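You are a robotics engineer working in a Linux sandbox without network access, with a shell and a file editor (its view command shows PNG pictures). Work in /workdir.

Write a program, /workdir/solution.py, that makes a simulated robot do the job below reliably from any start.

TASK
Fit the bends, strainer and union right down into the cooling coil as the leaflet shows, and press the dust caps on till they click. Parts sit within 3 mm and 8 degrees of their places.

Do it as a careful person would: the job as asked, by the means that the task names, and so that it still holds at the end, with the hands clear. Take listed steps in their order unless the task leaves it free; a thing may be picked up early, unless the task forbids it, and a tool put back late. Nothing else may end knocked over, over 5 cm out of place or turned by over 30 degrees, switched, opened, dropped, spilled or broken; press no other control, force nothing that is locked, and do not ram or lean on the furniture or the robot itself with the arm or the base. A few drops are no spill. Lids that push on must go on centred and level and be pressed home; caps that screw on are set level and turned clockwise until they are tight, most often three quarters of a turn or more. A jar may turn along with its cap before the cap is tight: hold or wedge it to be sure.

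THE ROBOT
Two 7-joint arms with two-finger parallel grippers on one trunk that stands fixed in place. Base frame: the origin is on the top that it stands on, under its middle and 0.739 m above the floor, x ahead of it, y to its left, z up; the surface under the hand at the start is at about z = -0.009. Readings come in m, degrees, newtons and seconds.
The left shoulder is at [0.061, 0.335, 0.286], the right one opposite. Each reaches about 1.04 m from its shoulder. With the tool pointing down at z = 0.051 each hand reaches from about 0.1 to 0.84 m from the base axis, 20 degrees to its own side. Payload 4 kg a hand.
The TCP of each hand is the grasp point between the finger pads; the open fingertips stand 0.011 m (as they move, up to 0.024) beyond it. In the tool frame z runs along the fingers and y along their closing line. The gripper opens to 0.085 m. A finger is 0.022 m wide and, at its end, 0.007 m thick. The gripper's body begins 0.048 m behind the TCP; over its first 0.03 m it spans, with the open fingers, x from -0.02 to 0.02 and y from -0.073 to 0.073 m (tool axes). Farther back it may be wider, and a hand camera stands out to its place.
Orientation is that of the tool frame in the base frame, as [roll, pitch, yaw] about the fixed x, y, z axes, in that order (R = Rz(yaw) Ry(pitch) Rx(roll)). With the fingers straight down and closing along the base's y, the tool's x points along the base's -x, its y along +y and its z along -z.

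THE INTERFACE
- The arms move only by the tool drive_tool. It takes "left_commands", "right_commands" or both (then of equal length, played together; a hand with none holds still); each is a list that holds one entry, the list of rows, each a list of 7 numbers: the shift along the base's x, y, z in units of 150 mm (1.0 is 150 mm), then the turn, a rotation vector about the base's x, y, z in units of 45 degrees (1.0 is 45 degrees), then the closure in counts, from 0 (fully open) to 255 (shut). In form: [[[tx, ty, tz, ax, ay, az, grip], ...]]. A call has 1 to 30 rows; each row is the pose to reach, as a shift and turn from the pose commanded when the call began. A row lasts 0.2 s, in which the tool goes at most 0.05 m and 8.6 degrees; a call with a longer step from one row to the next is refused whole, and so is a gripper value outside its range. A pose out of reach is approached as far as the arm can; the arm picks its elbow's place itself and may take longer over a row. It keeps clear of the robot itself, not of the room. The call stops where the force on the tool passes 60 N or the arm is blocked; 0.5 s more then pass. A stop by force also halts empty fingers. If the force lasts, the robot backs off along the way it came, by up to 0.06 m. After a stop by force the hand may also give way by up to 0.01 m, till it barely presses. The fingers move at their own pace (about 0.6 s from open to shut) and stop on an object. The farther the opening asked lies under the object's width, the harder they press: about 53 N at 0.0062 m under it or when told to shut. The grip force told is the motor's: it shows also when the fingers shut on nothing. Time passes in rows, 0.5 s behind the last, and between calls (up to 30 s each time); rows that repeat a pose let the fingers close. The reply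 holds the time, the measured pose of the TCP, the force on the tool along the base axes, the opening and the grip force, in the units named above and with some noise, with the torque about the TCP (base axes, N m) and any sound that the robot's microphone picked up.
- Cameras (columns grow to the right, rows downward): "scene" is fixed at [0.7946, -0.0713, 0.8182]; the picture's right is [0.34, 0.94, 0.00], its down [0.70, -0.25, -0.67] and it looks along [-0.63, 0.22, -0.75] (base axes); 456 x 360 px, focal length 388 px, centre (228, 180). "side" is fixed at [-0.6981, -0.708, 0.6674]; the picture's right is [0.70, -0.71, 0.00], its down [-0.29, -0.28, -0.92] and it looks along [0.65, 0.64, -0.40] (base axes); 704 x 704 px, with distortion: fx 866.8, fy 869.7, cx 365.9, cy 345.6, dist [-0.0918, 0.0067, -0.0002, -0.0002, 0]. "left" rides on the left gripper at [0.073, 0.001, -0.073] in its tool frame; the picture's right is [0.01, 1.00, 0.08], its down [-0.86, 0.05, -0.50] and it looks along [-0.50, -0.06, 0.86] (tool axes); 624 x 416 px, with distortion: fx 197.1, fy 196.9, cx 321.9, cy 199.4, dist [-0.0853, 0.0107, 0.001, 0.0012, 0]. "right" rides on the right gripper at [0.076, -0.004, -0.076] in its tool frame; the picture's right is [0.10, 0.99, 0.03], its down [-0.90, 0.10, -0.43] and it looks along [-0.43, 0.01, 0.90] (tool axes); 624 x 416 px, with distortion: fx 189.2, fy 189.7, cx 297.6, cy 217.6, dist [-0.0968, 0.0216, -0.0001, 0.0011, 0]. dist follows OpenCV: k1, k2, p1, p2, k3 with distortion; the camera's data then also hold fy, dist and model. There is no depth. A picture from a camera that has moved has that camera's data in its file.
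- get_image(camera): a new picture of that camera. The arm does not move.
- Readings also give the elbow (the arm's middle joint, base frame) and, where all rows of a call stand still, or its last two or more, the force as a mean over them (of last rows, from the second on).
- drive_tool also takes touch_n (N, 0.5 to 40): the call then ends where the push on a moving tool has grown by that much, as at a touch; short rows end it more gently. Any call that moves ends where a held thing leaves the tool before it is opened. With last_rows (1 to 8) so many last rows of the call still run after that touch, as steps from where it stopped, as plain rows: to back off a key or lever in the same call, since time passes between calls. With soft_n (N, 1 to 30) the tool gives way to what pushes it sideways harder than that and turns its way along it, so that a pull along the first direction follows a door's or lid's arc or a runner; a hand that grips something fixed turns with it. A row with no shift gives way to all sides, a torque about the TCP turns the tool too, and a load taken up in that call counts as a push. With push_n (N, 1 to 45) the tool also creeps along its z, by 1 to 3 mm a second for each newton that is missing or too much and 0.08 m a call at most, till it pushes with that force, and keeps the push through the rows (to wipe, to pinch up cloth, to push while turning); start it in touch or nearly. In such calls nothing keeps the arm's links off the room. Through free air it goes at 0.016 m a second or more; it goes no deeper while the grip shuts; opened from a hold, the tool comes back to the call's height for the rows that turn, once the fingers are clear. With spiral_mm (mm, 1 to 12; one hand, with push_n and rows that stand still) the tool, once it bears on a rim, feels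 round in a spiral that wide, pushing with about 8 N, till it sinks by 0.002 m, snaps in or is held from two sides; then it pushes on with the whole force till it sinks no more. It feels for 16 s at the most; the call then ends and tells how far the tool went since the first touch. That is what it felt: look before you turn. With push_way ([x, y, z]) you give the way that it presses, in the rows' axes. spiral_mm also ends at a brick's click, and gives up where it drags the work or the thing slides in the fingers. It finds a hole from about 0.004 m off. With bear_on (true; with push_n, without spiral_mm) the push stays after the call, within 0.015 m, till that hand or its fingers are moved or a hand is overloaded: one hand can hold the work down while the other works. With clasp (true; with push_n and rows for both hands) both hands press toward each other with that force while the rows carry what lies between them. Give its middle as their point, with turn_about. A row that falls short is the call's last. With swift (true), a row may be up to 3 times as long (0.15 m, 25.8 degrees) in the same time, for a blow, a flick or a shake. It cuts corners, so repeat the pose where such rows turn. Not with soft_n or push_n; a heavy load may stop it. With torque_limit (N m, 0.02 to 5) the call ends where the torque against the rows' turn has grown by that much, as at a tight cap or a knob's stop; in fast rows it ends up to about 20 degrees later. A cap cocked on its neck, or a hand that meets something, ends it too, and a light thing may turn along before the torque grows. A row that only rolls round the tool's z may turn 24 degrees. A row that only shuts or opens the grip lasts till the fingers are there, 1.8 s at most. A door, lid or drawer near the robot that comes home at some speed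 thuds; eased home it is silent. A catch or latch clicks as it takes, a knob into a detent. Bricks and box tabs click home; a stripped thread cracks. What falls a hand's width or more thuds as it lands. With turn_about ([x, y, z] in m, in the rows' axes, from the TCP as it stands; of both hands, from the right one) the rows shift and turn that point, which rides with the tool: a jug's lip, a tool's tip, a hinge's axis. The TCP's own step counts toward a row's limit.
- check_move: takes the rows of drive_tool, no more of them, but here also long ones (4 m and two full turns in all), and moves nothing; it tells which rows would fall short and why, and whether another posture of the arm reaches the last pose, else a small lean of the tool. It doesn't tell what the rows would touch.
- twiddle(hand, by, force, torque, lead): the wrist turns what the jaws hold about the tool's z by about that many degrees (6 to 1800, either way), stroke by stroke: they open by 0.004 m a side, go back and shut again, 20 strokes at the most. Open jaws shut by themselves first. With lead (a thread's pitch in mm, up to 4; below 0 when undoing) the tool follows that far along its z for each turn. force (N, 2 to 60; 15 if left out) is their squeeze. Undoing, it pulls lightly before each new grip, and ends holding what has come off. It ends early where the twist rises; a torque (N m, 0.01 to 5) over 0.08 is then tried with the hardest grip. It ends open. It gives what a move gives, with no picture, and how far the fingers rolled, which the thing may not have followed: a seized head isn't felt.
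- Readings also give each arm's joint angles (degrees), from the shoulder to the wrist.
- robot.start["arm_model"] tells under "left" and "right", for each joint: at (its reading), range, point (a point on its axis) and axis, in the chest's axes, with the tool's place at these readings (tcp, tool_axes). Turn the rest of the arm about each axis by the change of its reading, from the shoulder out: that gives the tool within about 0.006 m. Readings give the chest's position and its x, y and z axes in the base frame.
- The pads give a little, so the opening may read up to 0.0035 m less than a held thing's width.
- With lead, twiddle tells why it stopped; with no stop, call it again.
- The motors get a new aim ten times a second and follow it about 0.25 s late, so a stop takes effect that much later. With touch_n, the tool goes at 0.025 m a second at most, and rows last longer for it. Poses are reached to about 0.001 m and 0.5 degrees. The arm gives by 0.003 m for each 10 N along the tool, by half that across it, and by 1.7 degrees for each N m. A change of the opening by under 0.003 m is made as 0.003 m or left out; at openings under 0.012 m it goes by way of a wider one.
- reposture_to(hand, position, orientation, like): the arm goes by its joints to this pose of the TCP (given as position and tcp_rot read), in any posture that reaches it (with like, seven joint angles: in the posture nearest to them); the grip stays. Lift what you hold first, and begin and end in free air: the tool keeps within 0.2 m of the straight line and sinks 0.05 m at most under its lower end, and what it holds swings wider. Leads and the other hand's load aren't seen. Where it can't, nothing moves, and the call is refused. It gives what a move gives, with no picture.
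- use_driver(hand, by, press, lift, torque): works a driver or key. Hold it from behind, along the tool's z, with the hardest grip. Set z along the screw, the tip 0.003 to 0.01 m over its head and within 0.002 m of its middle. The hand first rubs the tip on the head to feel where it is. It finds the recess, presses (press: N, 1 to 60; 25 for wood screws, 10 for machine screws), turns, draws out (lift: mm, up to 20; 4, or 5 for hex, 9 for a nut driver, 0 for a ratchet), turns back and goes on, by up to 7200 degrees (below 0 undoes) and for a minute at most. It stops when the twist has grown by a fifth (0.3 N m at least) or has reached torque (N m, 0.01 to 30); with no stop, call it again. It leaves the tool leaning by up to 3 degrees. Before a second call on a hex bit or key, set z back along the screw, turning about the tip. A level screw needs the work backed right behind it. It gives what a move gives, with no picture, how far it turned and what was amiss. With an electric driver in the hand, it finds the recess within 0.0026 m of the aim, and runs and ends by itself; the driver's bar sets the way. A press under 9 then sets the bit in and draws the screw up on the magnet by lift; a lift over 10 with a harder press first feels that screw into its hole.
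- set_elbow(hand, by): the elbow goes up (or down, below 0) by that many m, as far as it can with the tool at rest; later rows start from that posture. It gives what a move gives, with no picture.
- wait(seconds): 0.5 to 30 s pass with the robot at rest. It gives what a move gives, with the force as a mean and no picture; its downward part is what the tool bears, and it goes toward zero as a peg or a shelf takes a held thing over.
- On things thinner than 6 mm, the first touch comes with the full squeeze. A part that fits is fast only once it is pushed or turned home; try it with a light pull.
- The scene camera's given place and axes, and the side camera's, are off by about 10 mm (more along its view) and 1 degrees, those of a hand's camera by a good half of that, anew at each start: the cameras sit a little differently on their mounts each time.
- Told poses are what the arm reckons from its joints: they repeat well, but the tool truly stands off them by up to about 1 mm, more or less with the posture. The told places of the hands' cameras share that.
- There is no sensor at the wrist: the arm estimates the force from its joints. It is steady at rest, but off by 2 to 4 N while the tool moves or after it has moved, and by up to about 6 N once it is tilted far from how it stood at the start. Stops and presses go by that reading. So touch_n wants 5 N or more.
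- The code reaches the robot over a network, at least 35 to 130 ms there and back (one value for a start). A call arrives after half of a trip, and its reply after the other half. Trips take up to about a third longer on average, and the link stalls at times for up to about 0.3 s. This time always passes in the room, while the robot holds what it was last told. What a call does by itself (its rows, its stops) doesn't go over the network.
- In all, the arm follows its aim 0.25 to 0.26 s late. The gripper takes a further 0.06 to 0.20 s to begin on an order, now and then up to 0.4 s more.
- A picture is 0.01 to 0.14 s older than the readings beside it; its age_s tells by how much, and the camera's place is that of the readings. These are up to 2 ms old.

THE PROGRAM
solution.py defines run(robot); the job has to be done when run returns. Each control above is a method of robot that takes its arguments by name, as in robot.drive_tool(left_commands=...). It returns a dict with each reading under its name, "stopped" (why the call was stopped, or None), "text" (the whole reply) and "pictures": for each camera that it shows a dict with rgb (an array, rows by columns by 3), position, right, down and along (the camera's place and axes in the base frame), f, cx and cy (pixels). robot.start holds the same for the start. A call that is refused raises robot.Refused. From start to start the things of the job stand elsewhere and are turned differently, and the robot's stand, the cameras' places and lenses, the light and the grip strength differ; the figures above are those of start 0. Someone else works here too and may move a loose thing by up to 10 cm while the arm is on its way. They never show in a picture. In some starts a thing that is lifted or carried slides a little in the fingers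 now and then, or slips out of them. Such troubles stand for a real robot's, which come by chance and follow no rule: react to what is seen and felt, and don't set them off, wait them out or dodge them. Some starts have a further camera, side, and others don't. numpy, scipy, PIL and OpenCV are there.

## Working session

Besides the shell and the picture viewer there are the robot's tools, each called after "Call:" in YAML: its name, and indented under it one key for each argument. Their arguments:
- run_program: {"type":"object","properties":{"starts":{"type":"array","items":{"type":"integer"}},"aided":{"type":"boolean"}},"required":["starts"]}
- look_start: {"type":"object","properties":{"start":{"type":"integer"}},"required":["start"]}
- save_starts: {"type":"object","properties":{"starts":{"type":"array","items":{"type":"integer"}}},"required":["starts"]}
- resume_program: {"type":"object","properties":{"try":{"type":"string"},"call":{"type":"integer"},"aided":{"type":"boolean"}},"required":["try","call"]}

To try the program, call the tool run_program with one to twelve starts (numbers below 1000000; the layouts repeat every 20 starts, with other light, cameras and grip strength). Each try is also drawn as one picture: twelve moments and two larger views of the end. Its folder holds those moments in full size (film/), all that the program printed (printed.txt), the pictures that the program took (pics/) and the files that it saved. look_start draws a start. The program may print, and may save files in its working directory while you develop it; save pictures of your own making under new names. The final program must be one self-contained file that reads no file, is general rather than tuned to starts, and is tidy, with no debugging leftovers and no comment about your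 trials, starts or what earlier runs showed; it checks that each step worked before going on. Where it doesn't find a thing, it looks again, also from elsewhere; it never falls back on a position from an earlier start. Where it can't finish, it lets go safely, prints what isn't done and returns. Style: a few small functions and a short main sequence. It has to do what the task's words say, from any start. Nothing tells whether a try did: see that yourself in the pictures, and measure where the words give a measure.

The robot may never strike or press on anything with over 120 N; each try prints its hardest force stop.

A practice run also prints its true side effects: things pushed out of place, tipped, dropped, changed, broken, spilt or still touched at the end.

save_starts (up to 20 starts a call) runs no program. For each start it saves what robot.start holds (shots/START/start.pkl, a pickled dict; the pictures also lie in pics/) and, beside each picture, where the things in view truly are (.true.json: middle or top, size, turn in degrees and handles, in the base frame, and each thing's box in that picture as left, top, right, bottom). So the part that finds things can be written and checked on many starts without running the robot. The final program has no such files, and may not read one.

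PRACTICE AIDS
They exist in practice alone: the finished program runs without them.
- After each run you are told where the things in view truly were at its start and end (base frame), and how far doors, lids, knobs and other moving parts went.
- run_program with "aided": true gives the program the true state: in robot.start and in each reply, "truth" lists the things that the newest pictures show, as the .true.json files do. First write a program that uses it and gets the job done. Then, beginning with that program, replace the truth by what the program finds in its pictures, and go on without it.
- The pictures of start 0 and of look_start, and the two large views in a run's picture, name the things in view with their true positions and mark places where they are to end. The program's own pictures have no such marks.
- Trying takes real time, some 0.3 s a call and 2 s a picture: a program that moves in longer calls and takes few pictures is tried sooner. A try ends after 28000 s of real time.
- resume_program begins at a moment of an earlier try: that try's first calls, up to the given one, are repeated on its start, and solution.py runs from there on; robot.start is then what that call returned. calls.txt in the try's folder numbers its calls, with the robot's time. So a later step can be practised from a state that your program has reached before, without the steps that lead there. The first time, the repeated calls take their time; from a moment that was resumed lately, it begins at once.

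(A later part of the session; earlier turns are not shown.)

```bash
cd /workdir && cat s.sh && ./s.sh 27 417 && ls runs/027_start417 && cat runs/027_start417/out.txt | cut -c1-220 | head -150
```

```text
#!/bin/bash
r=$(printf %03d $1); shift
for d in $(if [ $# = 0 ]; then ls -d runs/${r}_*; else for s in "$@"; do ls -d runs/${r}_*t$s; done; fi); do echo "== $d $(grep ^END $d/out.txt)"
grep -E '^(PLAN|DROP|SETBACK|press|slide|fitting|Trace|[A-Za-z]*Error)' $d/out.txt | sed -E 's/np.float64//g; s/ pipe_up.*//; s/ +/ /g; s/^(fitting \[[^]]*\]).*/\1/; s/slide \[ ?0. 0. ([^]]*)\]/slide \1/; s/ [0-9.]+s$//; s/(\.[0-9]{3})[0-9]/\1/g' | grep -vE 'final cost [0-9]\.[0-9] lean (0|15) (0|15)|^press 0.0 0.0 False -?[01]\.' | uniq | tr '\n' ';' | sed 's/PLAN /\n  /g'; echo; done
== runs/027_start417 END real 2631 s, cpu 240 s, 354 MB

  front bend 3 right staging cost 15.8 lean 15 15 [0.141 0.368 0.002] tilt 90 w 0.041 c 9.0 0;
  front bend 3 right staging cost 15.7 lean 15 15 [0.141 0.368 0.002] tilt 90 w 0.041 c 9.0 0;SETBACK the fingers met something beside the bend;
  front bend 3 right staging cost 17.7 lean 30 30 [0.141 0.368 0.002] tilt 90 w 0.041 c 9.0 0;
  front bend 3 right staging cost 18.4 lean 30 30 [0.141 0.368 0.002] tilt 90 w 0.041 c 9.0 0;
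  front bend 3 left staging cost 21.8 lean 45 45 [ 0.302 -0.304 0.002] tilt 90 w 0.041 c 9.0 0;
  front bend 3 left staging cost 21.1 lean 45 45 [ 0.301 -0.304 0.002] tilt 90 w 0.041 c 9.0 0;press 0.0 0.0 False 12.1;press 1.7 0.0 False 13.1;press -1.7 0.0 False 11.4;press 0.0 1.7 False 11.9;press 0.0 -1.7 False 12.6;press 3.4 0.0 False 14.0;press -3.4 0.0 False 10.3;press 0.0 0.0 False 12.2;press 5.1 0.0 False 14.5;press -5.1 0.0 False 9.6;press 1.7 1.7 False 12.6;press -1.7 -1.7 False 11.5;press 1.7 -1.7 False 13.0;press -1.7 1.7 False 10.9;press 0.0 3.4 False 9.0;press 0.0 -3.4 False 12.4;press 6.8 0.0 False 14.5;press -6.8 0.0 False 8.7;press 0.0 0.0 False 11.9;SETBACK the bend does not go home;
  front bend 3 right staging cost 12.5 lean 14 15 [ 0.217 -0.004 0.101] tilt 119 w 0.041 c 9.0 0;
  front bend 3 left staging cost 17.3 lean 30 60 [ 0.214 -0.014 0.095] tilt 90 w 0.041 c 9.0 0;SETBACK no red cap is to be seen;
  red cap right final cost 9.0 lean 30 30 [0.087 0.055 0.003] tilt 0 w 0.015 c 3.0 0;fitting [-2.3 -0.3 0. ];
  red cap right final cost 9.0 lean 30 30 [0.086 0.055 0.003] tilt 0 w 0.015 c 3.0 0;slide -0.;press top True -1.2;fitting [3.3 2.8 0. ];slide -4.6;press top True -0.4;
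calls.txt
film
film.png
log.pkl
out.txt
pics
printed.txt
solution.py
  #-1 0.0 r  [375.8   5.9 335.8] f [0.1 0.1 0.1] w 0.0851 q [ 47  21   1  76   0  84 134] 
  #0 0.0 l  [425.8 460.5 307.1] f [-0.2 -0.3  0.1] w 0.0851 q [  20   15   51   94  -11   76 -147] 
  #1 3.6 l get_to_know.find_bench.park.swing.command [360.1 499.8 450.3] f [-1.3 -0.9  0.4] w 0.0851 q [-28   5   2  75   0 100 -90] 
  #2 4.8 r get_to_know.find_bench.swing.command [329.4  20.4 300.1] f [0.4 2.  0.9] w 0.0851 q [ 51  19  -1  85   0  76 127] 
  #3 picture 0 get_to_know.find_bench
  #4 8.5 r get_to_know.calibrate.look_round.look_at.travel.swing.command [251.4  23.8 169.7] f [-1.3  0.8  2. ] w 0.0851 q [ 61  22  -1 107   0  51 113] 
  #5 picture 1 get_to_know.calibrate.look_round.look_at
  #6 10.6 r get_to_know.calibrate.look_round.look_at.travel.swing.command [225.4 135.5 260. ] f [ 1.3 -1.5  0. ] w 0.0851 q [70 27 -1 79  0 73 95] 
  #7 picture 2 get_to_know.calibrate.look_round.look_at
  #8 15.0 r get_to_know.calibrate.look_round.look_at.travel.swing.command [238.2  71.3 200.2] f [-0.1 -0.9  0.8] w 0.0851 q [67 24  1 97 -1 59 25] 
  #9 picture 3 get_to_know.calibrate.look_round.look_at
  #10 20.1 r get_to_know.calibrate.look_round.look_at.travel.swing.command [223.9 118.7 169.8] f [ 0.6 -2.  -0.9] w 0.0851 q [ 70  30   0  92   0  58 -60] 
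  #11 picture 4 get_to_know.calibrate.look_round.look_at
  #12 21.8 r get_to_know.calibrate.look_round.look_at.travel.swing.command [252.6  33.7 260.4] f [-0.6  0.4 -1.6] w 0.0851 q [ 62  17  -1  96   0  68 -62] 
  #13 picture 5 get_to_know.calibrate.look_round.look_at
  #14 32.3 r get_to_know.calibrate.touch_rim.set_fingers.drive.command [252.4  34.1 260. ] f [-0.6  0.3 -1.6] w 0.0 q [ 62  17  -1  96   0  68 -62] ["right joints allow a turn about the tool's z of: [120.0, -300.0]"]
  #15 37.0 r get_to_know.calibrate.touch_rim.travel.swing.command [255.1  91.1 159.1] f [-1.5 -0.9 -1.4] w 0.0 q [63 30 -3 96  2 54 16] 
  #16 42.8 r get_to_know.calibrate.touch_rim.feel.drive.command [254.8  90.4 124.2] f [0.9 1.9 1.3] w 0.0 q [64 33 -1 98  1 49 17] ["right joints allow a turn about the tool's z of: [230.0, -210.0]", "stopped in row 26 (
  #17 44.1 r get_to_know.calibrate.touch_rim.feel.drive.command [254.8  90.3 124.2] f [1.1 2.  1.4] w 0.0 q [64 33 -1 98  1 49 17] ["right joints allow a turn about the tool's z of: [230.0, -210.0]", "stopped in row 4 (r
  #18 45.3 r get_to_know.calibrate.touch_rim.move.drive.command [254.9  91.1 174. ] f [-0.9 -0.5 -0.1] w 0.0 q [64 28 -2 95  1 57 17] ["right joints allow a turn about the tool's z of: [230.0, -210.0]"]
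  #19 47.4 r get_to_know.view_from_above.look_round.set_fingers.drive.command [255.1  91.  174. ] f [-0.8 -0.4  0. ] w 0.0851 q [64 28 -2 95  1 57 17] ["right joints allow a turn about the tool's z of: [230.0, -210.0]"]
  #20 53.3 r get_to_know.view_from_above.look_round.look_at.travel.swing.command [ 158.5 -144.4  247.3] f [-0.1  1.1 -0.9] w 0.0851 q [ 61 -10  -1 127   0  62 118] 
  #21 picture 6 get_to_know.view_from_above.look_round.look_at
  #22 57.2 r get_to_know.view_from_above.look_round.look_at.travel.swing.command [185.1 -98.3 247.4] f [-1.2  1.   0.4] w 0.0851 q [ 55  -2  -6 120   0  62  59] 
  #23 picture 7 get_to_know.view_from_above.look_round.look_at
  #24 60.7 r get_to_know.view_from_above.look_round.look_at.travel.swing.command [238.  -98.6 247.3] f [-0.7 -0.9 -1.1] w 0.0851 q [ 50   2  -2 116   0  62   8] 
  #25 picture 8 get_to_know.view_from_above.look_round.look_at
  #26 64.0 r get_to_know.view_from_above.look_round.look_at.travel.swing.command [ 263.6 -144.   246.8] f [ 0.4  1.7 -0.2] w 0.0851 q [ 44   0   2 119   0  62 -42] 
  #27 picture 9 get_to_know.view_from_above.look_round.look_at
  #28 67.7 r get_to_know.view_from_above.look_round.look_at.travel.swing.command [ 237.4 -188.6  247.7] f [ 0.8  1.7 -0.2] w 0.0851 q [ 38  -7   0 125   0  62 -98] 
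  #29 picture 10 get_to_know.view_from_above.look_round.look_at
  #30 70.8 r get_to_know.view_from_above.look_round.look_at.travel.swing.command [ 201.9 -195.3  247.4] f [ 0.   0.1 -0.4] w 0.0851 q [  40  -12   -3  128    0   63 -142] 
  #31 picture 11 get_to_know.view_from_above.look_round.look_at
  #32 74.8 r get_to_know.calibrate.look_round.look_at.travel.park.swing.command [ 360.2 -499.9  449.5] f [-0.6  1.6 -0.8] w 0.0851 q [-26   5   4  76   0 100 -90] 
  #33 79.2 l get_to_know.calibrate.look_round.look_at.travel.swing.command [253.6  39.1 259.2] f [-0.3  0.3  1.7] w 0.0851 q [ 54   9  -3 106   1  65 -57] 
  #34 picture 12 get_to_know.calibrate.look_round.look_at
  #35 81.2 l get_to_know.calibrate.look_round.look_at.travel.swing.command [228.3 134.7 170.1] f [ 1.3 -1.7  1.2] w 0.0851 q [ 47   5  -2 130   0  44 -39] 
  #36 picture 13 get_to_know.calibrate.look_round.look_at
  #37 85.9 l get_to_know.calibrate.look_round.look_at.travel.swing.command [241.1  91.8 199.8] f [-0.4  0.1  0.1] w 0.0851 q [ 47   7  -6 121   1  52  36] 
  #38 picture 14 get_to_know.calibrate.look_round.look_at
  #39 90.8 l get_to_know.calibrate.look_round.look_at.travel.swing.command [253.2  31.9 169.6] f [-1.2 -1.   1.1] w 0.0851 q [ 55  17  -3 115   1  48 117] 
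  #40 picture 15 get_to_know.calibrate.look_round.look_at
  #41 92.6 l get_to_know.calibrate.look_round.look_at.travel.swing.command [230.7 135.7 260.2] f [ 1.  -0.7  1.2] w 0.0851 q [ 48  -4   0 119   0  64 116] 
  #42 picture 16 get_to_know.calibrate.look_round.look_at
  #43 103.3 l get_to_know.calibrate.touch_rim.set_fingers.drive.command [230.6 135.2 259.7] f [ 0.9 -1.3  0.6] w 0.0 q [ 48  -3   0 119   0  64 116] ["left joints allow a turn about the tool's z of: [60.0, -290.0]"]
  #44 107.6 l get_to_know.calibrate.touch_rim.travel.swing.command [254.8  90.8 159.3] f [-1.2 -0.3  1.1] w 0.0 q [ 52  13   2 124  -1  44  47] 
  #45 113.5 l get_to_know.calibrate.touch_rim.feel.drive.command [255.5  90.7 123.4] f [-0.1 -0.5  2.2] w 0.0 q [ 51  17   1 127  -1  36  47] ["left joints allow a turn about the tool's z of: [220.0, -290.0]", "stopped i
  #46 114.7 l get_to_know.calibrate.touch_rim.feel.drive.command [255.6  90.6 123.4] f [ 0.2 -0.4  1.9] w 0.0 q [ 51  17   1 127  -1  36  47] ["left joints allow a turn about the tool's z of: [220.0, -290.0]", "stopped i
  #47 115.9 l get_to_know.calibrate.touch_rim.move.drive.command [255.2  90.2 174.1] f [0.3 0.1 1. ] w 0.0 q [ 51  11   1 122   0  47  47] ["left joints allow a turn about the tool's z of: [220.0, -280.0]"]
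  #48 118.1 l get_to_know.view_from_above.look_round.set_fingers.drive.command [255.1  90.4 174.7] f [0.3 0.1 0.9] w 0.0851 q [ 51  11   1 122   0  47  47] ["left joints allow a turn about the tool's z of: [220.0, -280.0
  #49 124.0 l get_to_know.view_from_above.look_round.look_at.travel.swing.command [222.3 296.1 247.4] f [-0.4 -0.8 -0.1] w 0.0851 q [ 12 -16   0 132   0  65 149] 
  #50 picture 17 get_to_know.view_from_above.look_round.look_at
  #51 127.2 l get_to_know.view_from_above.look_round.look_at.travel.swing.command [245.5 269.3 247.4] f [-0.7  0.5  0.4] w 0.0851 q [ 17 -12   0 128   0  63 102] 
  #52 picture 18 get_to_know.view_from_above.look_round.look_at
  #53 130.9 l get_to_know.view_from_above.look_round.look_at.travel.swing.command [297.7 269.1 247.6] f [-0.5  0.8 -0.3] w 0.0851 q [  9  -4  -4 122   0  62  47] 
  #54 picture 19 get_to_know.view_from_above.look_round.look_at
  #55 134.3 l get_to_know.view_from_above.look_round.look_at.travel.swing.command [323.5 315.  247.1] f [-0.4 -0.6  0.3] w 0.0851 q [  2  -2  -1 120   0  61  -3] 
  #56 picture 20 get_to_know.view_from_above.look_round.look_at
  #57 137.6 l get_to_know.view_from_above.look_round.look_at.travel.swing.command [298.2 359.4 247.1] f [-0.2 -1.1  0.7] w 0.0851 q [ -6  -5   2 123   0  62 -53] 
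  #58 picture 21 get_to_know.view_from_above.look_round.look_at
  #59 141.4 l get_to_know.view_from_above.look_round.look_at.travel.swing.command [245.3 359.6 247.1] f [ 0.1 -0.2  0.2] w 0.0851 q [ -11  -13   -1  129    0   63 -110] 
  #60 picture 22 get_to_know.view_from_above.look_round.look_at
FOUND 11 of 11 in 22 bend [141 369   2] t90 0.55; red cap [106 -37   4] t90 0.79; bend [159 203  26] t0 0.58; blue cap [ 174 -154   15] t0 0.84; union [ 263 -141   31] t0 0.63; bend [256 284  26] t0 0.38; bend [265 352  
  #61 176.2 l get_to_know.take_stock.examine.view_closely.look_round.look_at.travel.swing.command [ 78.9 500.7 191.9] f [ 0.8 -0.5  1.1] w 0.0851 q [-80 -10   3 139   1  50 -32] 
  #62 picture 23 get_to_know.take_stock.examine.view_closely.look_round.look_at
  #63 179.1 l get_to_know.take_stock.examine.view_closely.look_round.look_at.travel.swing.command [243.6 471.8 192.5] f [-0.5 -0.1  1.7] w 0.0851 q [-47   0  -9 131   0  49  -7] 
  #64 picture 24 get_to_know.take_stock.examine.view_closely.look_round.look_at
  #65 182.9 l get_to_know.take_stock.examine.view_closely.look_round.look_at.travel.swing.command [243.2 266.3 192.4] f [-0.5  0.6  0.5] w 0.0851 q [ 15  -6  -4 136   0  50  27] 
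  #66 picture 25 get_to_know.take_stock.examine.view_closely.look_round.look_at
examine bend 3 [ 0.5 -1.1  0. ] 90 0.51
  #67 184.7 l get_to_know.take_stock.examine.view_closely.look_round.look_at.travel.park.drive.command [243.1 266.7 269.3] f [-0.4 -0.9  0.5] w 0.0851 q [ 19 -14   0 125   0  68  26] ["left joints allow a turn about the 
  #68 191.3 l get_to_know.take_stock.examine.view_closely.look_round.look_at.travel.park.swing.command [360.3 500.2 449.9] f [-0.7 -0.6  1.3] w 0.0851 q [-27   5   3  76   0 100 -90] 
  #69 196.4 r get_to_know.take_stock.examine.view_closely.look_round.look_at.travel.swing.command [ 136.7 -103.2  108.3] f [0.  0.5 0.4] w 0.0851 q [  70   13   -1  140    0   28 -136] 
  #70 picture 26 get_to_know.take_stock.examine.view_closely.look_round.look_at
  #71 197.5 r get_to_know.take_stock.examine.view_closely.look_round.look_at.travel.move.drive.command [ 137.  -103.2  119.4] f [-0.5  0.9 -0.5] w 0.0851 q [  70   11   -1  139    0   30 -136] ["right joints allow a turn
  #72 203.7 r get_to_know.take_stock.examine.view_closely.look_round.look_at.travel.swing.command [178.5  35.6 143.3] f [-0.9  0.9 -0.1] w 0.0851 q [ 70  23  -2 112   1  45 -28] 
  #73 picture 27 get_to_know.take_stock.examine.view_closely.look_round.look_at
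  #74 207.1 r get_to_know.take_stock.examine.view_closely.look_round.look_at.travel.swing.command [ 44.1  94.9 193.8] f [ 0.3 -0.2  0.5] w 0.0851 q [ 90  23  -3 100   2  57  21] 
  #75 picture 28 get_to_know.take_stock.examine.view_closely.look_round.look_at
  #76 209.2 r get_to_know.take_stock.examine.view_closely.look_round.look_at.travel.move.drive.command [104.8  90.7 340.2] f [-1.3 -0.1 -0.2] w 0.0851 q [82 15 -3 82  1 82 30] ["right joints allow a turn about the tool's
  #77 215.5 r get_to_know.take_stock.examine.view_closely.look_round.look_at.travel.swing.command [ 81.5 -74.1 340.1] f [ 0.6  0.6 -1.6] w 0.0851 q [ 81  -7  -3 107   0  80 141] 
  #78 217.4 r get_to_know.take_stock.examine.view_closely.look_round.look_at.travel.move.drive.command [  33.3 -110.   144.1] f [ 0.4  0.9 -0.1] w 0.0851 q [ 85   5 -13 138   2  37 126] ["right joints allow a turn about 
  #79 picture 29 get_to_know.take_stock.examine.view_closely.look_round.look_at
top 0.034 -0.135 [(0, 124, 0.01), (90, 126, -0.02), (90, 121, -0.04), (90, 122, -0.02), (90, 120, -0.0)]
examine red cap 4 [ 1.2  0.7 -0.1] 0 0.61
  #80 219.9 r get_to_know.take_stock.examine.view_closely.look_round.look_at.travel.move.drive.command [  33.7 -110.4  219.9] f [ 0.2  0.9 -0.4] w 0.0851 q [ 89  -6  -7 129  -1  56 130] ["right joints allow a turn about 
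  #81 224.1 r get_to_know.take_stock.examine.view_closely.look_round.look_at.travel.swing.command [ 122.  -103.2  219.6] f [-3.1  0.3  0.2] w 0.0851 q [ 72  -3  -2 128   0  56  62] 
  #82 225.5 r get_to_know.take_stock.examine.view_closely.look_round.look_at.travel.move.drive.command [ 122.5 -103.3  119.6] f [0.1 0.5 0.4] w 0.0851 q [ 72  10  -3 139   1  30  59] ["right joints allow a turn about the
  #83 picture 30 get_to_know.take_stock.examine.view_closely.look_round.look_at
  #84 229.9 r get_to_know.take_stock.examine.view_closely.look_round.look_at.travel.swing.command [ 204.1 -124.   100.1] f [-0.6  0.2  0.6] w 0.0851 q [ 54  16   0 138   0  26  -9] 
  #85 230.9 r get_to_know.take_stock.examine.view_closely.look_round.look_at.travel.move.drive.command [ 204.4 -123.7   84.6] f [-1.9  0.5  0.2] w 0.0851 q [ 54  18   0 139   0  22  -9] ["right joints allow a turn about 
  #86 picture 31 get_to_know.take_stock.examine.view_closely.look_round.look_at
  #87 232.0 r get_to_know.take_stock.examine.view_closely.look_round.look_at.travel.move.drive.command [ 204.4 -123.5   99.9] f [ 0.3  2.9 -0.7] w 0.0851 q [ 54  16  -1 138   0  26  -9] ["right joints allow a turn about 
  #88 235.5 r get_to_know.take_stock.examine.view_closely.look_round.look_at.travel.swing.command [ 240.2 -185.6  120. ] f [-0.9  1.6  0.9] w 0.0851 q [ 41  10   3 140  -2  30 -62] 
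  #89 picture 32 get_to_know.take_stock.examine.view_closely.look_round.look_at
top 0.015 -0.051 [(0, 354, 0.02), (90, 354, -0.02), (61, 283, -0.0), (90, 332, 0.01), (90, 332, 0.0)]
examine blue cap 3 [-0.1  0.2 -0. ] 0 0.8
PLAN back bend 1 right final cost 0.5 lean 0 0 [0.2562 0.2843 0.0257] tilt 0 w 0.0117 c 0.0 0 1.8s
  #90 239.7 r pipe_up.bring.pick.set_fingers.drive.command [ 240.2 -185.4  119.9] f [-1.   1.6  0.8] w 0.0259 q [ 41  10   3 140  -1  30 -62] ["right joints allow a turn about the tool's z of: [220.0, -350.0]"]
  #91 240.7 r pipe_up.bring.pick.travel.move.drive.command [ 240.1 -185.7  140.1] f [0.7 0.4 0.1] w 0.0259 q [ 41   6   3 138  -1  36 -62] ["right joints allow a turn about the tool's z of: [120.0, -350.0]"]
  #92 245.3 r pipe_up.bring.pick.travel.swing.command [256.  284.6 140. ] f [-1.   2.3  0.3] w 0.0259 q [72 54  0 50  0 75 10] 
  #93 246.3 r pipe_up.bring.pick.travel.move.drive.command [256.3 283.9 104.5] f [-1.   0.1 -0.6] w 0.0259 q [72 56 -1 54  1 70 10] ["right joints allow a turn about the tool's z of: [210.0, -190.0]"]
  #94 picture 33 pipe_up.bring.pick
absent? bend 0.79 497
  #95 249.6 r pipe_up.bring.pick.feel.drive.command [255.9 284.3  53.9] f [0.1 0.5 0.4] w 0.0259 q [72 59 -1 56  1 64 10] ["right joints allow a turn about the tool's z of: [210.0, -190.0]"]
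  #96 251.3 r pipe_up.bring.pick.set_fingers.drive.command [256.  284.3  54.2] f [0.4 0.7 0.8] w 0.0109 q [72 59 -1 56  1 64 10] ["right joints allow a turn about the tool's z of: [210.0, -190.0]"]
  #97 253.3 r pipe_up.bring.pick.feel.drive.command [256.4 284.1  80. ] f [0.6 0.  0.4] w 0.0109 q [72 58 -1 55  1 67 10] ["right joints allow a turn about the tool's z of: [210.0, -190.0]"]
  #98 256.7 r pipe_up.bring.insert.travel.move.drive.command [260.8 134.3 160.8] f [0.  0.7 1.2] w 0.0109 q [65 34 -2 87  2 59 14] ["right joints allow a turn about the tool's z of: [230.0, -210.0]"]
  #99 257.7 r pipe_up.bring.insert.move.drive.command [260.9 134.4 160.9] f [0.  0.7 1.1] w 0.0109 q [65 34 -2 87  2 59 14] ["right joints allow a turn about the tool's z of: [230.0, -210.0]"]
  #100 261.7 r pipe_up.bring.insert.press.feel.drive.command [260.4 135.1 137.8] f [0.3 2.9 2. ] w 0.0109 q [65 36 -3 89  2 55 14] ["right joints allow a turn about the tool's z of: [230.0, -210.0]"]
  #101 262.6 r pipe_up.bring.insert.press.drive.command [260.4 135.2 137.5] f [-0.2  2.   5.2] w 0.0109 q [65 36 -2 89  2 55 14] ["right joints allow a turn about the tool's z of: [230.0, -210.0]"]
  #102 263.6 r pipe_up.bring.insert.press.drive.command [260.4 135.2 137.5] f [-0.8  1.  10.1] w 0.0109 q [65 36 -2 89  2 55 14] ["right joints allow a turn about the tool's z of: [230.0, -210.0]"]
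  #103 264.4 r pipe_up.bring.insert.press.drive.command [260.5 135.1 137.5] f [0.2 3.  1.7] w 0.0109 q [65 36 -3 89  2 55 14] ["right joints allow a turn about the tool's z of: [230.0, -210.0]"]
press 0.0 0.0 False -0.0
  #104 266.0 r pipe_up.bring.insert.let_go.set_fingers.drive.command [260.9 134.1 137.5] f [ 0.5 -0.7 -0.3] w 0.0179 q [65 36 -3 89  2 55 14] ["right joints allow a turn about the tool's z of: [230.0, -210.0]"]
  #105 267.4 r pipe_up.bring.insert.let_go.move.drive.command [260.9 134.3 187.8] f [-0.3  1.9  1.1] w 0.0179 q [64 32 -3 85  2 63 14] ["right joints allow a turn about the tool's z of: [230.0, -210.0]"]
  #106 269.4 r pipe_up.bring.confirm.view_closely.look_round.set_fingers.drive.command [260.9 134.3 187.5] f [-0.3  1.9  1. ] w 0.0848 q [64 32 -3 85  2 63 14] ["right joints allow a turn about the tool's z of: [230.0, -
  #107 276.9 r pipe_up.bring.confirm.view_closely.look_round.look_at.travel.swing.command [227.3 106.9 179.7] f [ 0.3  0.1 -1.9] w 0.0848 q [ 65  29  -5  93   3  58 149] 
  #108 picture 34 pipe_up.bring.confirm.view_closely.look_round.look_at
  #109 282.8 r pipe_up.bring.confirm.view_closely.look_round.look_at.travel.swing.command [239.2 171.7 179. ] f [-0.8  0.   0.5] w 0.0848 q [71 36  2 79 -2 64 51] 
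  #110 picture 35 pipe_up.bring.confirm.view_closely.look_round.look_at
  #111 289.3 r pipe_up.bring.confirm.view_closely.look_round.look_at.travel.swing.command [303.5 134.7 179.6] f [0.4 2.  0.2] w 0.0848 q [ 63  35   1  81  -1  64 -61] 
  #112 picture 36 pipe_up.bring.confirm.view_closely.look_round.look_at
absent? bend 0.93 966
PLAN back bend 2 right final cost 0.6 lean 0 0 [0.3021 0.2784 0.0257] tilt 0 w 0.0117 c 0.0 0 1.3s
  #113 293.2 r pipe_up.bring.pick.set_fingers.drive.command [303.5 134.7 179.5] f [0.3 2.  0.3] w 0.0256 q [ 63  35   1  81  -1  64 -61] ["right joints allow a turn about the tool's z of: [160.0, -280.0]"]
  #114 297.9 r pipe_up.bring.pick.travel.swing.command [302.5 278.5 104. ] f [-0.6 -0.5 -0.4] w 0.0256 q [67 58 -2 50  2 72 14] 
  #115 picture 37 pipe_up.bring.pick
absent? bend 0.83 497
  #116 301.1 r pipe_up.bring.pick.feel.drive.command [302.  278.6  54.7] f [0.1 0.4 0.7] w 0.0256 q [68 61 -1 53  1 66 14] ["right joints allow a turn about the tool's z of: [210.0, -180.0]"]
  #117 302.7 r pipe_up.bring.pick.set_fingers.drive.command [302.1 278.7  54.7] f [0.2 0.5 0.6] w 0.0109 q [68 61 -1 53  1 66 14] ["right joints allow a turn about the tool's z of: [210.0, -180.0]"]
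  #118 304.7 r pipe_up.bring.pick.feel.drive.command [301.9 278.6  79.4] f [ 0.1  1.6 -0.1] w 0.0109 q [68 59 -1 52  1 69 14] ["right joints allow a turn about the tool's z of: [210.0, -180.0]"]
  #119 308.7 r pipe_up.bring.insert.travel.move.drive.command [252.   76.5 162.1] f [-1.   0.8  0.3] w 0.0109 q [63 28 -3 98  2 54 16] ["right joints allow a turn about the tool's z of: [230.0, -220.0]"]
  #120 309.7 r pipe_up.bring.insert.move.drive.command [252.2  76.6 162.2] f [-1.1  0.8  0.3] w 0.0109 q [63 28 -3 98  2 54 16] ["right joints allow a turn about the tool's z of: [230.0, -220.0]"]
  #121 313.6 r pipe_up.bring.insert.press.feel.drive.command [253.3  76.6 138.5] f [2.6 1.9 1.3] w 0.0109 q [ 63  30  -3 100   2  50  16] ["right joints allow a turn about the tool's z of: [230.0, -210.0]"]
  #122 314.6 r pipe_up.bring.insert.press.drive.command [253.3  76.5 137.9] f [2.  1.2 6.1] w 0.0109 q [ 63  30  -3 100   2  50  16] ["right joints allow a turn about the tool's z of: [230.0, -210.0]"]
  #123 315.6 r pipe_up.bring.insert.press.drive.command [253.3  76.7 137.9] f [ 1.4  0.  10.2] w 0.0109 q [ 63  30  -3 100   2  50  16] ["right joints allow a turn about the tool's z of: [230.0, -210.0]"]
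  #124 316.4 r pipe_up.bring.insert.press.drive.command [253.3  76.5 137.9] f [2.6 1.7 2.3] w 0.0109 q [ 63  30  -3 100   2  50  16] ["right joints allow a turn about the tool's z of: [230.0, -210.0]"]
press 0.0 0.0 False -0.4
  #125 318.0 r pipe_up.bring.insert.let_go.set_fingers.drive.command [252.4  76.3 137.8] f [-0.7  1.2  0.7] w 0.0179 q [ 62  30  -3 100   2  50  16] ["right joints allow a turn about the tool's z of: [230.0, -210.0]"]
  #126 319.3 r pipe_up.bring.insert.let_go.move.drive.command [252.5  76.1 187.7] f [0.3 0.9 0.4] w 0.0179 q [62 26 -4 96  2 58 16] ["right joints allow a turn about the tool's z of: [230.0, -220.0]"]
  #127 321.3 r pipe_up.bring.confirm.view_closely.look_round.set_fingers.drive.command [252.5  76.1 187.5] f [0.4 1.  0.5] w 0.0851 q [62 26 -4 96  2 58 16] ["right joints allow a turn about the tool's z of: [230.0, -220
  #128 328.9 r pipe_up.bring.confirm.view_closely.look_round.look_at.travel.swing.command [219.6  49.  179.3] f [-0.6  0.9 -0.3] w 0.0851 q [ 64  22  -4 104   2  54 151] 
  #129 picture 38 pipe_up.bring.confirm.view_closely.look_round.look_at
  #130 334.8 r pipe_up.bring.confirm.view_closely.look_round.look_at.travel.swing.command [230.6 113.7 179.5] f [-0.1  1.1  0.3] w 0.0851 q [70 30  2 92 -1 59 52] 
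  #131 picture 39 pipe_up.bring.confirm.view_closely.look_round.look_at
  #132 341.2 r pipe_up.bring.confirm.view_closely.look_round.look_at.travel.swing.command [295.7  76.  179.1] f [-0.1  1.  -2.2] w 0.0851 q [ 60  29   0  93   0  58 -59] 
  #133 picture 40 pipe_up.bring.confirm.view_closely.look_round.look_at
absent? bend 0.9 1024
PLAN back bend 3 right final cost 1.0 lean 0 0 [0.2646 0.3522 0.0257] tilt 0 w 0.0117 c 0.0 0 1.1s
```

```bash
cd /workdir && cat src/f_job.py
```

```text
# ---------------------------------------------------------------- getting to know the bench

AROUND = [(0.12, 0.05), (-0.13, 0.12), (-0.08, 0.46), (0.14, 0.42)]
ROUNDS = [((0.3, 0.52), [], []),        # how far to seek, and where the right and left arm look
          ((0.3, 0.52), AROUND, AROUND),
          ((0.45, 0.63), [(0.32, 0.38), (0.3, 0.55), (0.02, 0.56)], [])]


def find_bench(arm):
    arm.other.park()
    for x, y, z, heading in ((0.33, 0.02, 0.3, 0), (0.36, -0.08, 0.32, -20), (0.3, 0.12, 0.34, 0),
                             (0.3, 0.02, 0.32, -160)):
        with suppress(Setback):
            arm.swing(pose((x, y, z), rot("z", heading) @ DOWN))
            if bench := spot_coil([arm.look()]):
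                return bench
    raise Setback("the coil is not to be seen")


def touch_rim(arm, bench):
    """The height of the sockets' rims, felt with the shut fingers."""
    arm.set_fingers(0)
    for socket, heading in product(FAR[[3, 5, 1]], (90, 0, 180)):
        axes = bench.frame[:3, :3] @ rot("z", heading * arm.side) @ DOWN
        tool = pose(bench.point(socket) + Z * fingertip(0), axes)
        with suppress(Setback):
            arm.travel(bench, shifted(tool, Z * 0.035))
            arm.feel(shifted(tool, -Z * 0.025), 6, 1.5 * MM)
            height, touched = arm.tool[2, 3] - fingertip(0), arm.stopped
            arm.move(hover(tool))
            if touched:
                return height
    raise Setback("the coil is not where it was seen")


def calibrate(arm, bench):
    """Learn how the hand's camera truly sits, and where the coil stands, by sight and touch."""
    slack, views = [20, 20, 0, 4, 6, 15, 15, 15, 1, 1, 1], []
    for turn in (0, 35, -35):
        views += arm.look_round(bench, [
            (bench.point((0, y, RIM)), (heading + turn) * arm.side, height) for y, heading, height in (
                (-0.06, 5, 0.07), (0.06, 15, 0.16), (0, 90, 0.1), (0.05, 170, 0.07), (-0.05, 180, 0.16))])
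        guesses = [spot_coil([view], bench.point(Z * RIM)[2]) or bench for view in views]
        if len(views) >= 4 and fit_coil(views, bench, slack, guesses):
            higher = touch_rim(arm, bench) - bench.point(Z * RIM)[2]
            bench.frame = shifted(bench.frame, Z * higher)
            arm.mount[:3] += views[0].told[2, :3] * higher / MM
            fit_coil(views, bench, slack)
            return views
    raise Setback(f"the {arm.name} camera does not show the coil clearly")


def view_from_above(arm, bench, x, y, headings=range(0, 360, 60)):
    return arm.look_round(bench, [(bench.point((x, y, 0)), heading, 0.24) for heading in headings])


def view_closely(arm, bench, point, headings=range(45, 360, 90)):
    views = arm.look_round(bench, [(point, heading, 0.07, 0.85) for heading in headings])
    return [Cutout(view, bench) for view in views]


def examine(arm, bench, part):
    """Take a close look at how a part lies; tells whether it is there at all."""
    cutouts = view_closely(arm, bench, part.middle())
    if len(cutouts) < 3:
        cutouts += view_closely(arm.other, bench, part.middle())
    cutouts = [cutout.without(bench.others(part)) for cutout in cutouts]
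    if len(cutouts) < 2:
        return True
    seen = (locate if part.kind.tint == METAL else locate_cap)(cutouts, bench, part)
    note('examine', part.kind.name, len(cutouts), ((seen.middle() - part.middle()) / MM).round(1), round(angle(seen.frame[:3, 2], Z)), round(seen.share, 2)) #DBG
    if seen.share > FAINT:
        part.frame = seen.frame
    return seen.share > FAINT


def take_stock(arms, bench, views):
    """Find the loose parts in these views, and farther afield where some are missing."""
    cutouts = [Cutout(view, bench) for view in views]
    for reach, *farther in ROUNDS:
        for arm, spots in zip(arms, farther):
            cutouts += [Cutout(view, bench) for x, y in spots
                        for view in view_from_above(arm, bench, x, y * arm.side, range(30, 360, 90))]
        bench.loose = find_parts(cutouts, bench, reach)
        bench.loose = [part for part in sorted(bench.loose, key=lambda part: -part.middle()[1])
                       if not part.needs_close_look()
                       or examine(arms[int(part.middle()[1] > bench.frame[1, 3])], bench, part)]
        if len(bench.loose) == len(bench.wanted()):
            break


def get_to_know(arms):
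    right, left = arms
    bench = find_bench(right)
    views = calibrate(right, bench) + view_from_above(right, bench, 0, -0.25)
    seen_from_left = copy(bench)
    left_views = calibrate(left, seen_from_left)
    left.offset = bench.point(Z * RIM) - seen_from_left.point(Z * RIM)
    for view in left_views:
        view.told = shifted(view.told, left.offset)
    views += left_views + view_from_above(left, bench, 0, 0.25)
    bench.first_frame = bench.frame
    find_neighbours(views, bench)
    take_stock(arms, bench, views)
    return bench


def follow_coil(cutouts, bench):
    """The coil may shift while it is worked on."""
    views = [cutout.view for cutout in cutouts]
    if len(views) > 3 and (rough := spot_coil(views, bench.point(Z * RIM)[2], [bench.scale])):
        if cdist(rough.point(SOCKETS), bench.point(SOCKETS)).min(1).clip(max=6 * MM).mean() > 3.5 * MM:
            note('RESPOT', (rough.frame - bench.frame)[:3, 3]) #DBG
            bench.frame = rough.frame
    if views:
        fit_coil(views, bench, [2, 2, 0, 0.5] + [0] * 7)


def crooked_bends(cutouts, bench):
    """The steps whose bend is seen out of line with the other bends."""
    shifts = {}
    for step in (step for step in bench.placed if step.kind is BEND):
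        bend, own = bench.seated(step), [cutout.without(bench.fitted(step)) for cutout in cutouts]
        shifts[step] = fit_part(own, bend, (5, 5, 5, 0, 0, 0)).middle() - bend.middle()
    return [step for step in shifts if length(shifts[step] - np.median(list(shifts.values()), 0)) > 2.5 * MM]


def check_coil(arms, bench):
    """Look the coil over and reopen each step whose part is not in its place."""
    arm = min(arms, key=lambda arm: arm.parked)
    cutouts = view_closely(arm, bench, bench.point(Z * (RIM + 0.04)), range(0, 360, 60))
    follow_coil(cutouts, bench)
    cutouts = [Cutout(cutout.view, bench) for cutout in cutouts]
    bench.placed = [step for step in bench.placed if in_place(cutouts, bench, step)]
    crooked = crooked_bends(cutouts, bench)
    note('crooked', [step.name for step in crooked]) #DBG
    bench.home = [step for step in bench.home if step in bench.placed and step not in crooked]
    return [cutout.view for cutout in cutouts]


def follow_fitting(arm, bench, step):
    """Take the coil's place from the fitting that is about to be capped."""
    fitting = bench.seated(step)
    cutouts = [cutout.without(bench.fitted(step)) for cutout in view_closely(arm, bench, fitting.middle())]
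    seen = fit_part(cutouts, fitting, (2, 2, 0, 0, 0, 0))
    note('fitting', ((seen.middle() - fitting.middle()) / MM).round(1), support(cutouts, seen)) #DBG
    if support(cutouts, seen)[1] < FAINT:
        raise Setback(f"the {step.name} is not in its place")
    bench.frame = shifted(bench.frame, seen.middle() - fitting.middle())


# ---------------------------------------------------------------- moving the parts

def pick(plan, bench):
    arm, part, take = plan.arm, plan.part, plan.hold.take(plan.part)
    arm.set_fingers(plan.opening)
    arm.travel(bench, hover(take))
    if absent([Cutout(arm.look(), bench)], part, bench.others(part)):
        raise Setback(f"the {part.kind.name} has been moved")
    arm.settle()
    if arm.feel(take, 10, 5 * MM) > 3 * MM:
        raise Setback(f"the fingers met something beside the {part.kind.name}")
    miss = (inverse(take) @ arm.tool)[:3, 3] * (1, 0, 1)
    arm.set_fingers(0)
    if abs(arm.width + MM - plan.hold.width) > 3.5 * MM:
        raise Setback(f"the fingers missed the {part.kind.name}")
    bench.loose.remove(part)
    arm.load = part.at(inverse(plan.hold.tool @ pose(miss)))
    if arm.feel(shifted(arm.aim, Z * 0.025), 12, 5 * MM) > 5 * MM:
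        arm.feel(take, 6, 2 * MM)
        arm.load = None
        raise Setback(f"the {part.kind.name} does not come free")


def let_go(arm):
    arm.load = None
    arm.set_fingers(arm.width + 7 * MM)
    arm.move(hover(arm.aim), step=0.02)


def set_down(arm, bench, goal):
    part = grounded(arm.load.at(goal), bench)
    put = part.frame @ inverse(arm.load.frame)
    arm.travel(bench, shifted(put, Z * 0.025))
    arm.feel(shifted(put, -Z * 0.012), 5, MM)
    if not arm.stopped:
        raise Setback(f"nothing bears the {part.kind.name} there")
    bench.loose.append(part)
    let_go(arm)


def press(arm, put, least, most):
    """Push down to a seat till it clicks or bears the least force (the most, where it sticks a
    little short). Tells whether it clicked, and how far it is short."""
    rest = arm.force
    arm.feel(put, 6, 1.5 * MM)
    clicked, entry, entry_aim = arm.heard_click(), arm.tool, arm.aim
    for _ in range(25):
        short, push = arm.tool[2, 3] - put[2, 3], arm.force - rest
        enough = 11 if short > 5.5 * MM else most if short > 2 * MM else least
        if clicked or push[2] > enough or short < -5 * MM:
            break
        aside = (0.6 * (entry - arm.tool)[:3, 3] + push * 0.05 * MM) * (1, 1, 0)
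        arm.drive([shifted(arm.aim, aside - Z * 2.5 * MM)] * 2)
        clicked = arm.heard_click()
    if clicked:
        arm.drive([shifted(arm.aim, -Z * 2 * MM)] * 2)
    arm.drive(line(arm.aim, shifted(entry_aim, Z * (arm.tool - entry)[2, 3]), 0.01))
    return clicked, short


def search_pattern(hold):
    """Shifts and twists to try at a seat; a bend held across both legs may sit twisted."""
    shifts = 1.7 * MM * np.array([(0, 0), (1, 0), (-1, 0), (0, 1), (0, -1), (2, 0), (-2, 0),
                                  (0, 0), (3, 0), (-3, 0), (1, 1), (-1, -1), (1, -1), (-1, 1),
                                  (0, 2), (0, -2), (4, 0), (-4, 0), (0, 0)])
    twists = (0, 2.5, -2.5, 5, -5) if hold.width > PITCH else (0,)
    return [*product(shifts[:1], twists), *product(shifts[1:3], twists[:3]), *product(shifts[3:], [0])]


def insert(plan, bench, step):
    arm, above = plan.arm, Z * (SOCKET_DEPTH + STAND_OFF)
    put = plan.goal @ inverse(arm.load.frame)
    arm.travel(bench, shifted(put, above))
    if step.fitting:
        held = arm.load.at(arm.tool @ arm.load.frame)
        seen = fit_part([Cutout(arm.look(), bench)], held, (0, 0, 5, 0, 0, 0), (10, 5, 3))
        note('slide', ((held.middle() - seen.middle()) / MM).round(1)) #DBG
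        put = shifted(put, np.clip(held.middle() - seen.middle() - MM, 0, 8 * MM))
    rim, sideways = 0, [unit(np.cross(put[:3, 1], Z)), put[:3, 1]]
    for aside, twist in search_pattern(plan.hold):
        aim = shifted(swivelled(put, plan.goal[:3, 3], twist), aside @ sideways)
        arm.move(shifted(aim, above))
        arm.settle()
        clicked, short = press(arm, aim, 6, 9)
        note('press', *(aside / MM).round(1), clicked, round(short / MM, 1)) #DBG
        if clicked or -5 * MM < short < 5.5 * MM or rim > 0 and short < rim - 7.5 * MM:
            bench.placed.append(step)
            if clicked or not step.fitting and abs(short) < 2 * MM:
                bench.home.append(step)
            let_go(arm)
            return
        rim = max(rim, short)
        arm.move(shifted(aim, above), step=0.01)
        if rim > 17.5 * MM:
            break
    raise Setback(f"the {step.kind.name} does not go home")


def confirm(arm, bench, step):
    cutouts = view_closely(arm, bench, bench.seated(step).middle(), (60, 180, 300))
    follow_coil(cutouts, bench)
    if not in_place(cutouts, bench, step):
        raise Setback(f"the {step.kind.name} did not stay in its place")


def press_home(arms, bench, step):
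    """Press on a part's top with the shut fingers till it is right down; a cap, till it clicks."""
    top = carry(bench.seated(step).frame, Z * step.kind.height * bench.scale)
    tools = [pose(top + Z * fingertip(0), rot("z", heading) @ DOWN) for heading in range(0, 360, 30)]
    room, tool = min(product([Room(arm, bench) for arm in arms], tools), key=lambda way: (
        way[0].cost(shifted(way[1], Z * 0.015), (0, 0)) + 5 * way[0].arm.parked))
    arm = room.arm
    arm.set_fingers(0)
    arm.travel(bench, shifted(tool, Z * 0.02))
    arm.settle()
    clicked, short = press(arm, tool, *((50, 50) if step.fitting else (8, 30)))
    note('press top', clicked, round(short / MM, 1)) #DBG
    arm.move(hover(tool), step=0.01)
    if not (clicked or abs(short) < 2.5 * MM):
        if not step.fitting:
            bench.placed.remove(step)
        raise Setback(f"the {step.kind.name} does not go right down")
    bench.home.append(step)


def bring(arms, bench, step):
    """Put the part for a step in its place, or set it out so that this can be done."""
    plan = plan_step(arms, bench, step)
    if plan.part.needs_close_look():
        if step.fitting and plan.seats:
            follow_fitting(plan.arm, bench, step.fitting)
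        if not examine(plan.arm, bench, plan.part):
            raise Setback(f"the {step.kind.name} has been moved")
        plan = plan_step(arms, bench, step)
    try:
        pick(plan, bench)
        if plan.seats:
            insert(plan, bench, step)
        else:
            set_down(plan.arm, bench, plan.goal)
    except Setback:
        back_out(plan, bench)
        raise
    if plan.seats:
        confirm(plan.arm, bench, step)


def back_out(plan, bench):
    """Put back what the hand holds, as gently as can be, and draw the hand away."""
    arm = plan.arm
    arm.failed.append(plan.hold.take(plan.part))
    with suppress(Setback):
        if arm.load:
            set_down(arm, bench, plan.part.frame)
            return
    with suppress(Setback):
        if arm.load:
            arm.feel(shifted(arm.aim, -Z * arm.aim[2, 3]), 6, 4 * MM)
        let_go(arm)


# ---------------------------------------------------------------- the job

def pipe_up(arms, bench):
    setbacks = 0
    for _ in range(40):
        if not bench.to_do() or setbacks > 10:
            break
        step = bench.to_do()[0]
        try:
            (press_home if step in bench.placed else bring)(arms, bench, step)
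            if not bench.to_do():
                check_coil(arms, bench)
        except Setback as setback:
            print(f"{step.name}: {setback}; looking again")
            setbacks += 1
            views = check_coil(arms, bench)
            views += [view for arm in arms for view in view_from_above(arm, bench, 0, 0.25 * arm.side)]
            take_stock(arms, bench, views)


def run(robot):
    arms = right, left = Arm(robot, "right"), Arm(robot, "left")
    right.other, left.other = left, right
    to_do = STEPS
    try:
        bench = get_to_know(arms)
        try:
            pipe_up(arms, bench)
        finally:
            to_do = bench.to_do()
    except Setback as setback:
        print(setback)
    for arm in arms:
        with suppress(Setback):
            arm.park()
    print("Not done: " + ", ".join(step.name for step in to_do) if to_do else "All parts are fitted.")
```

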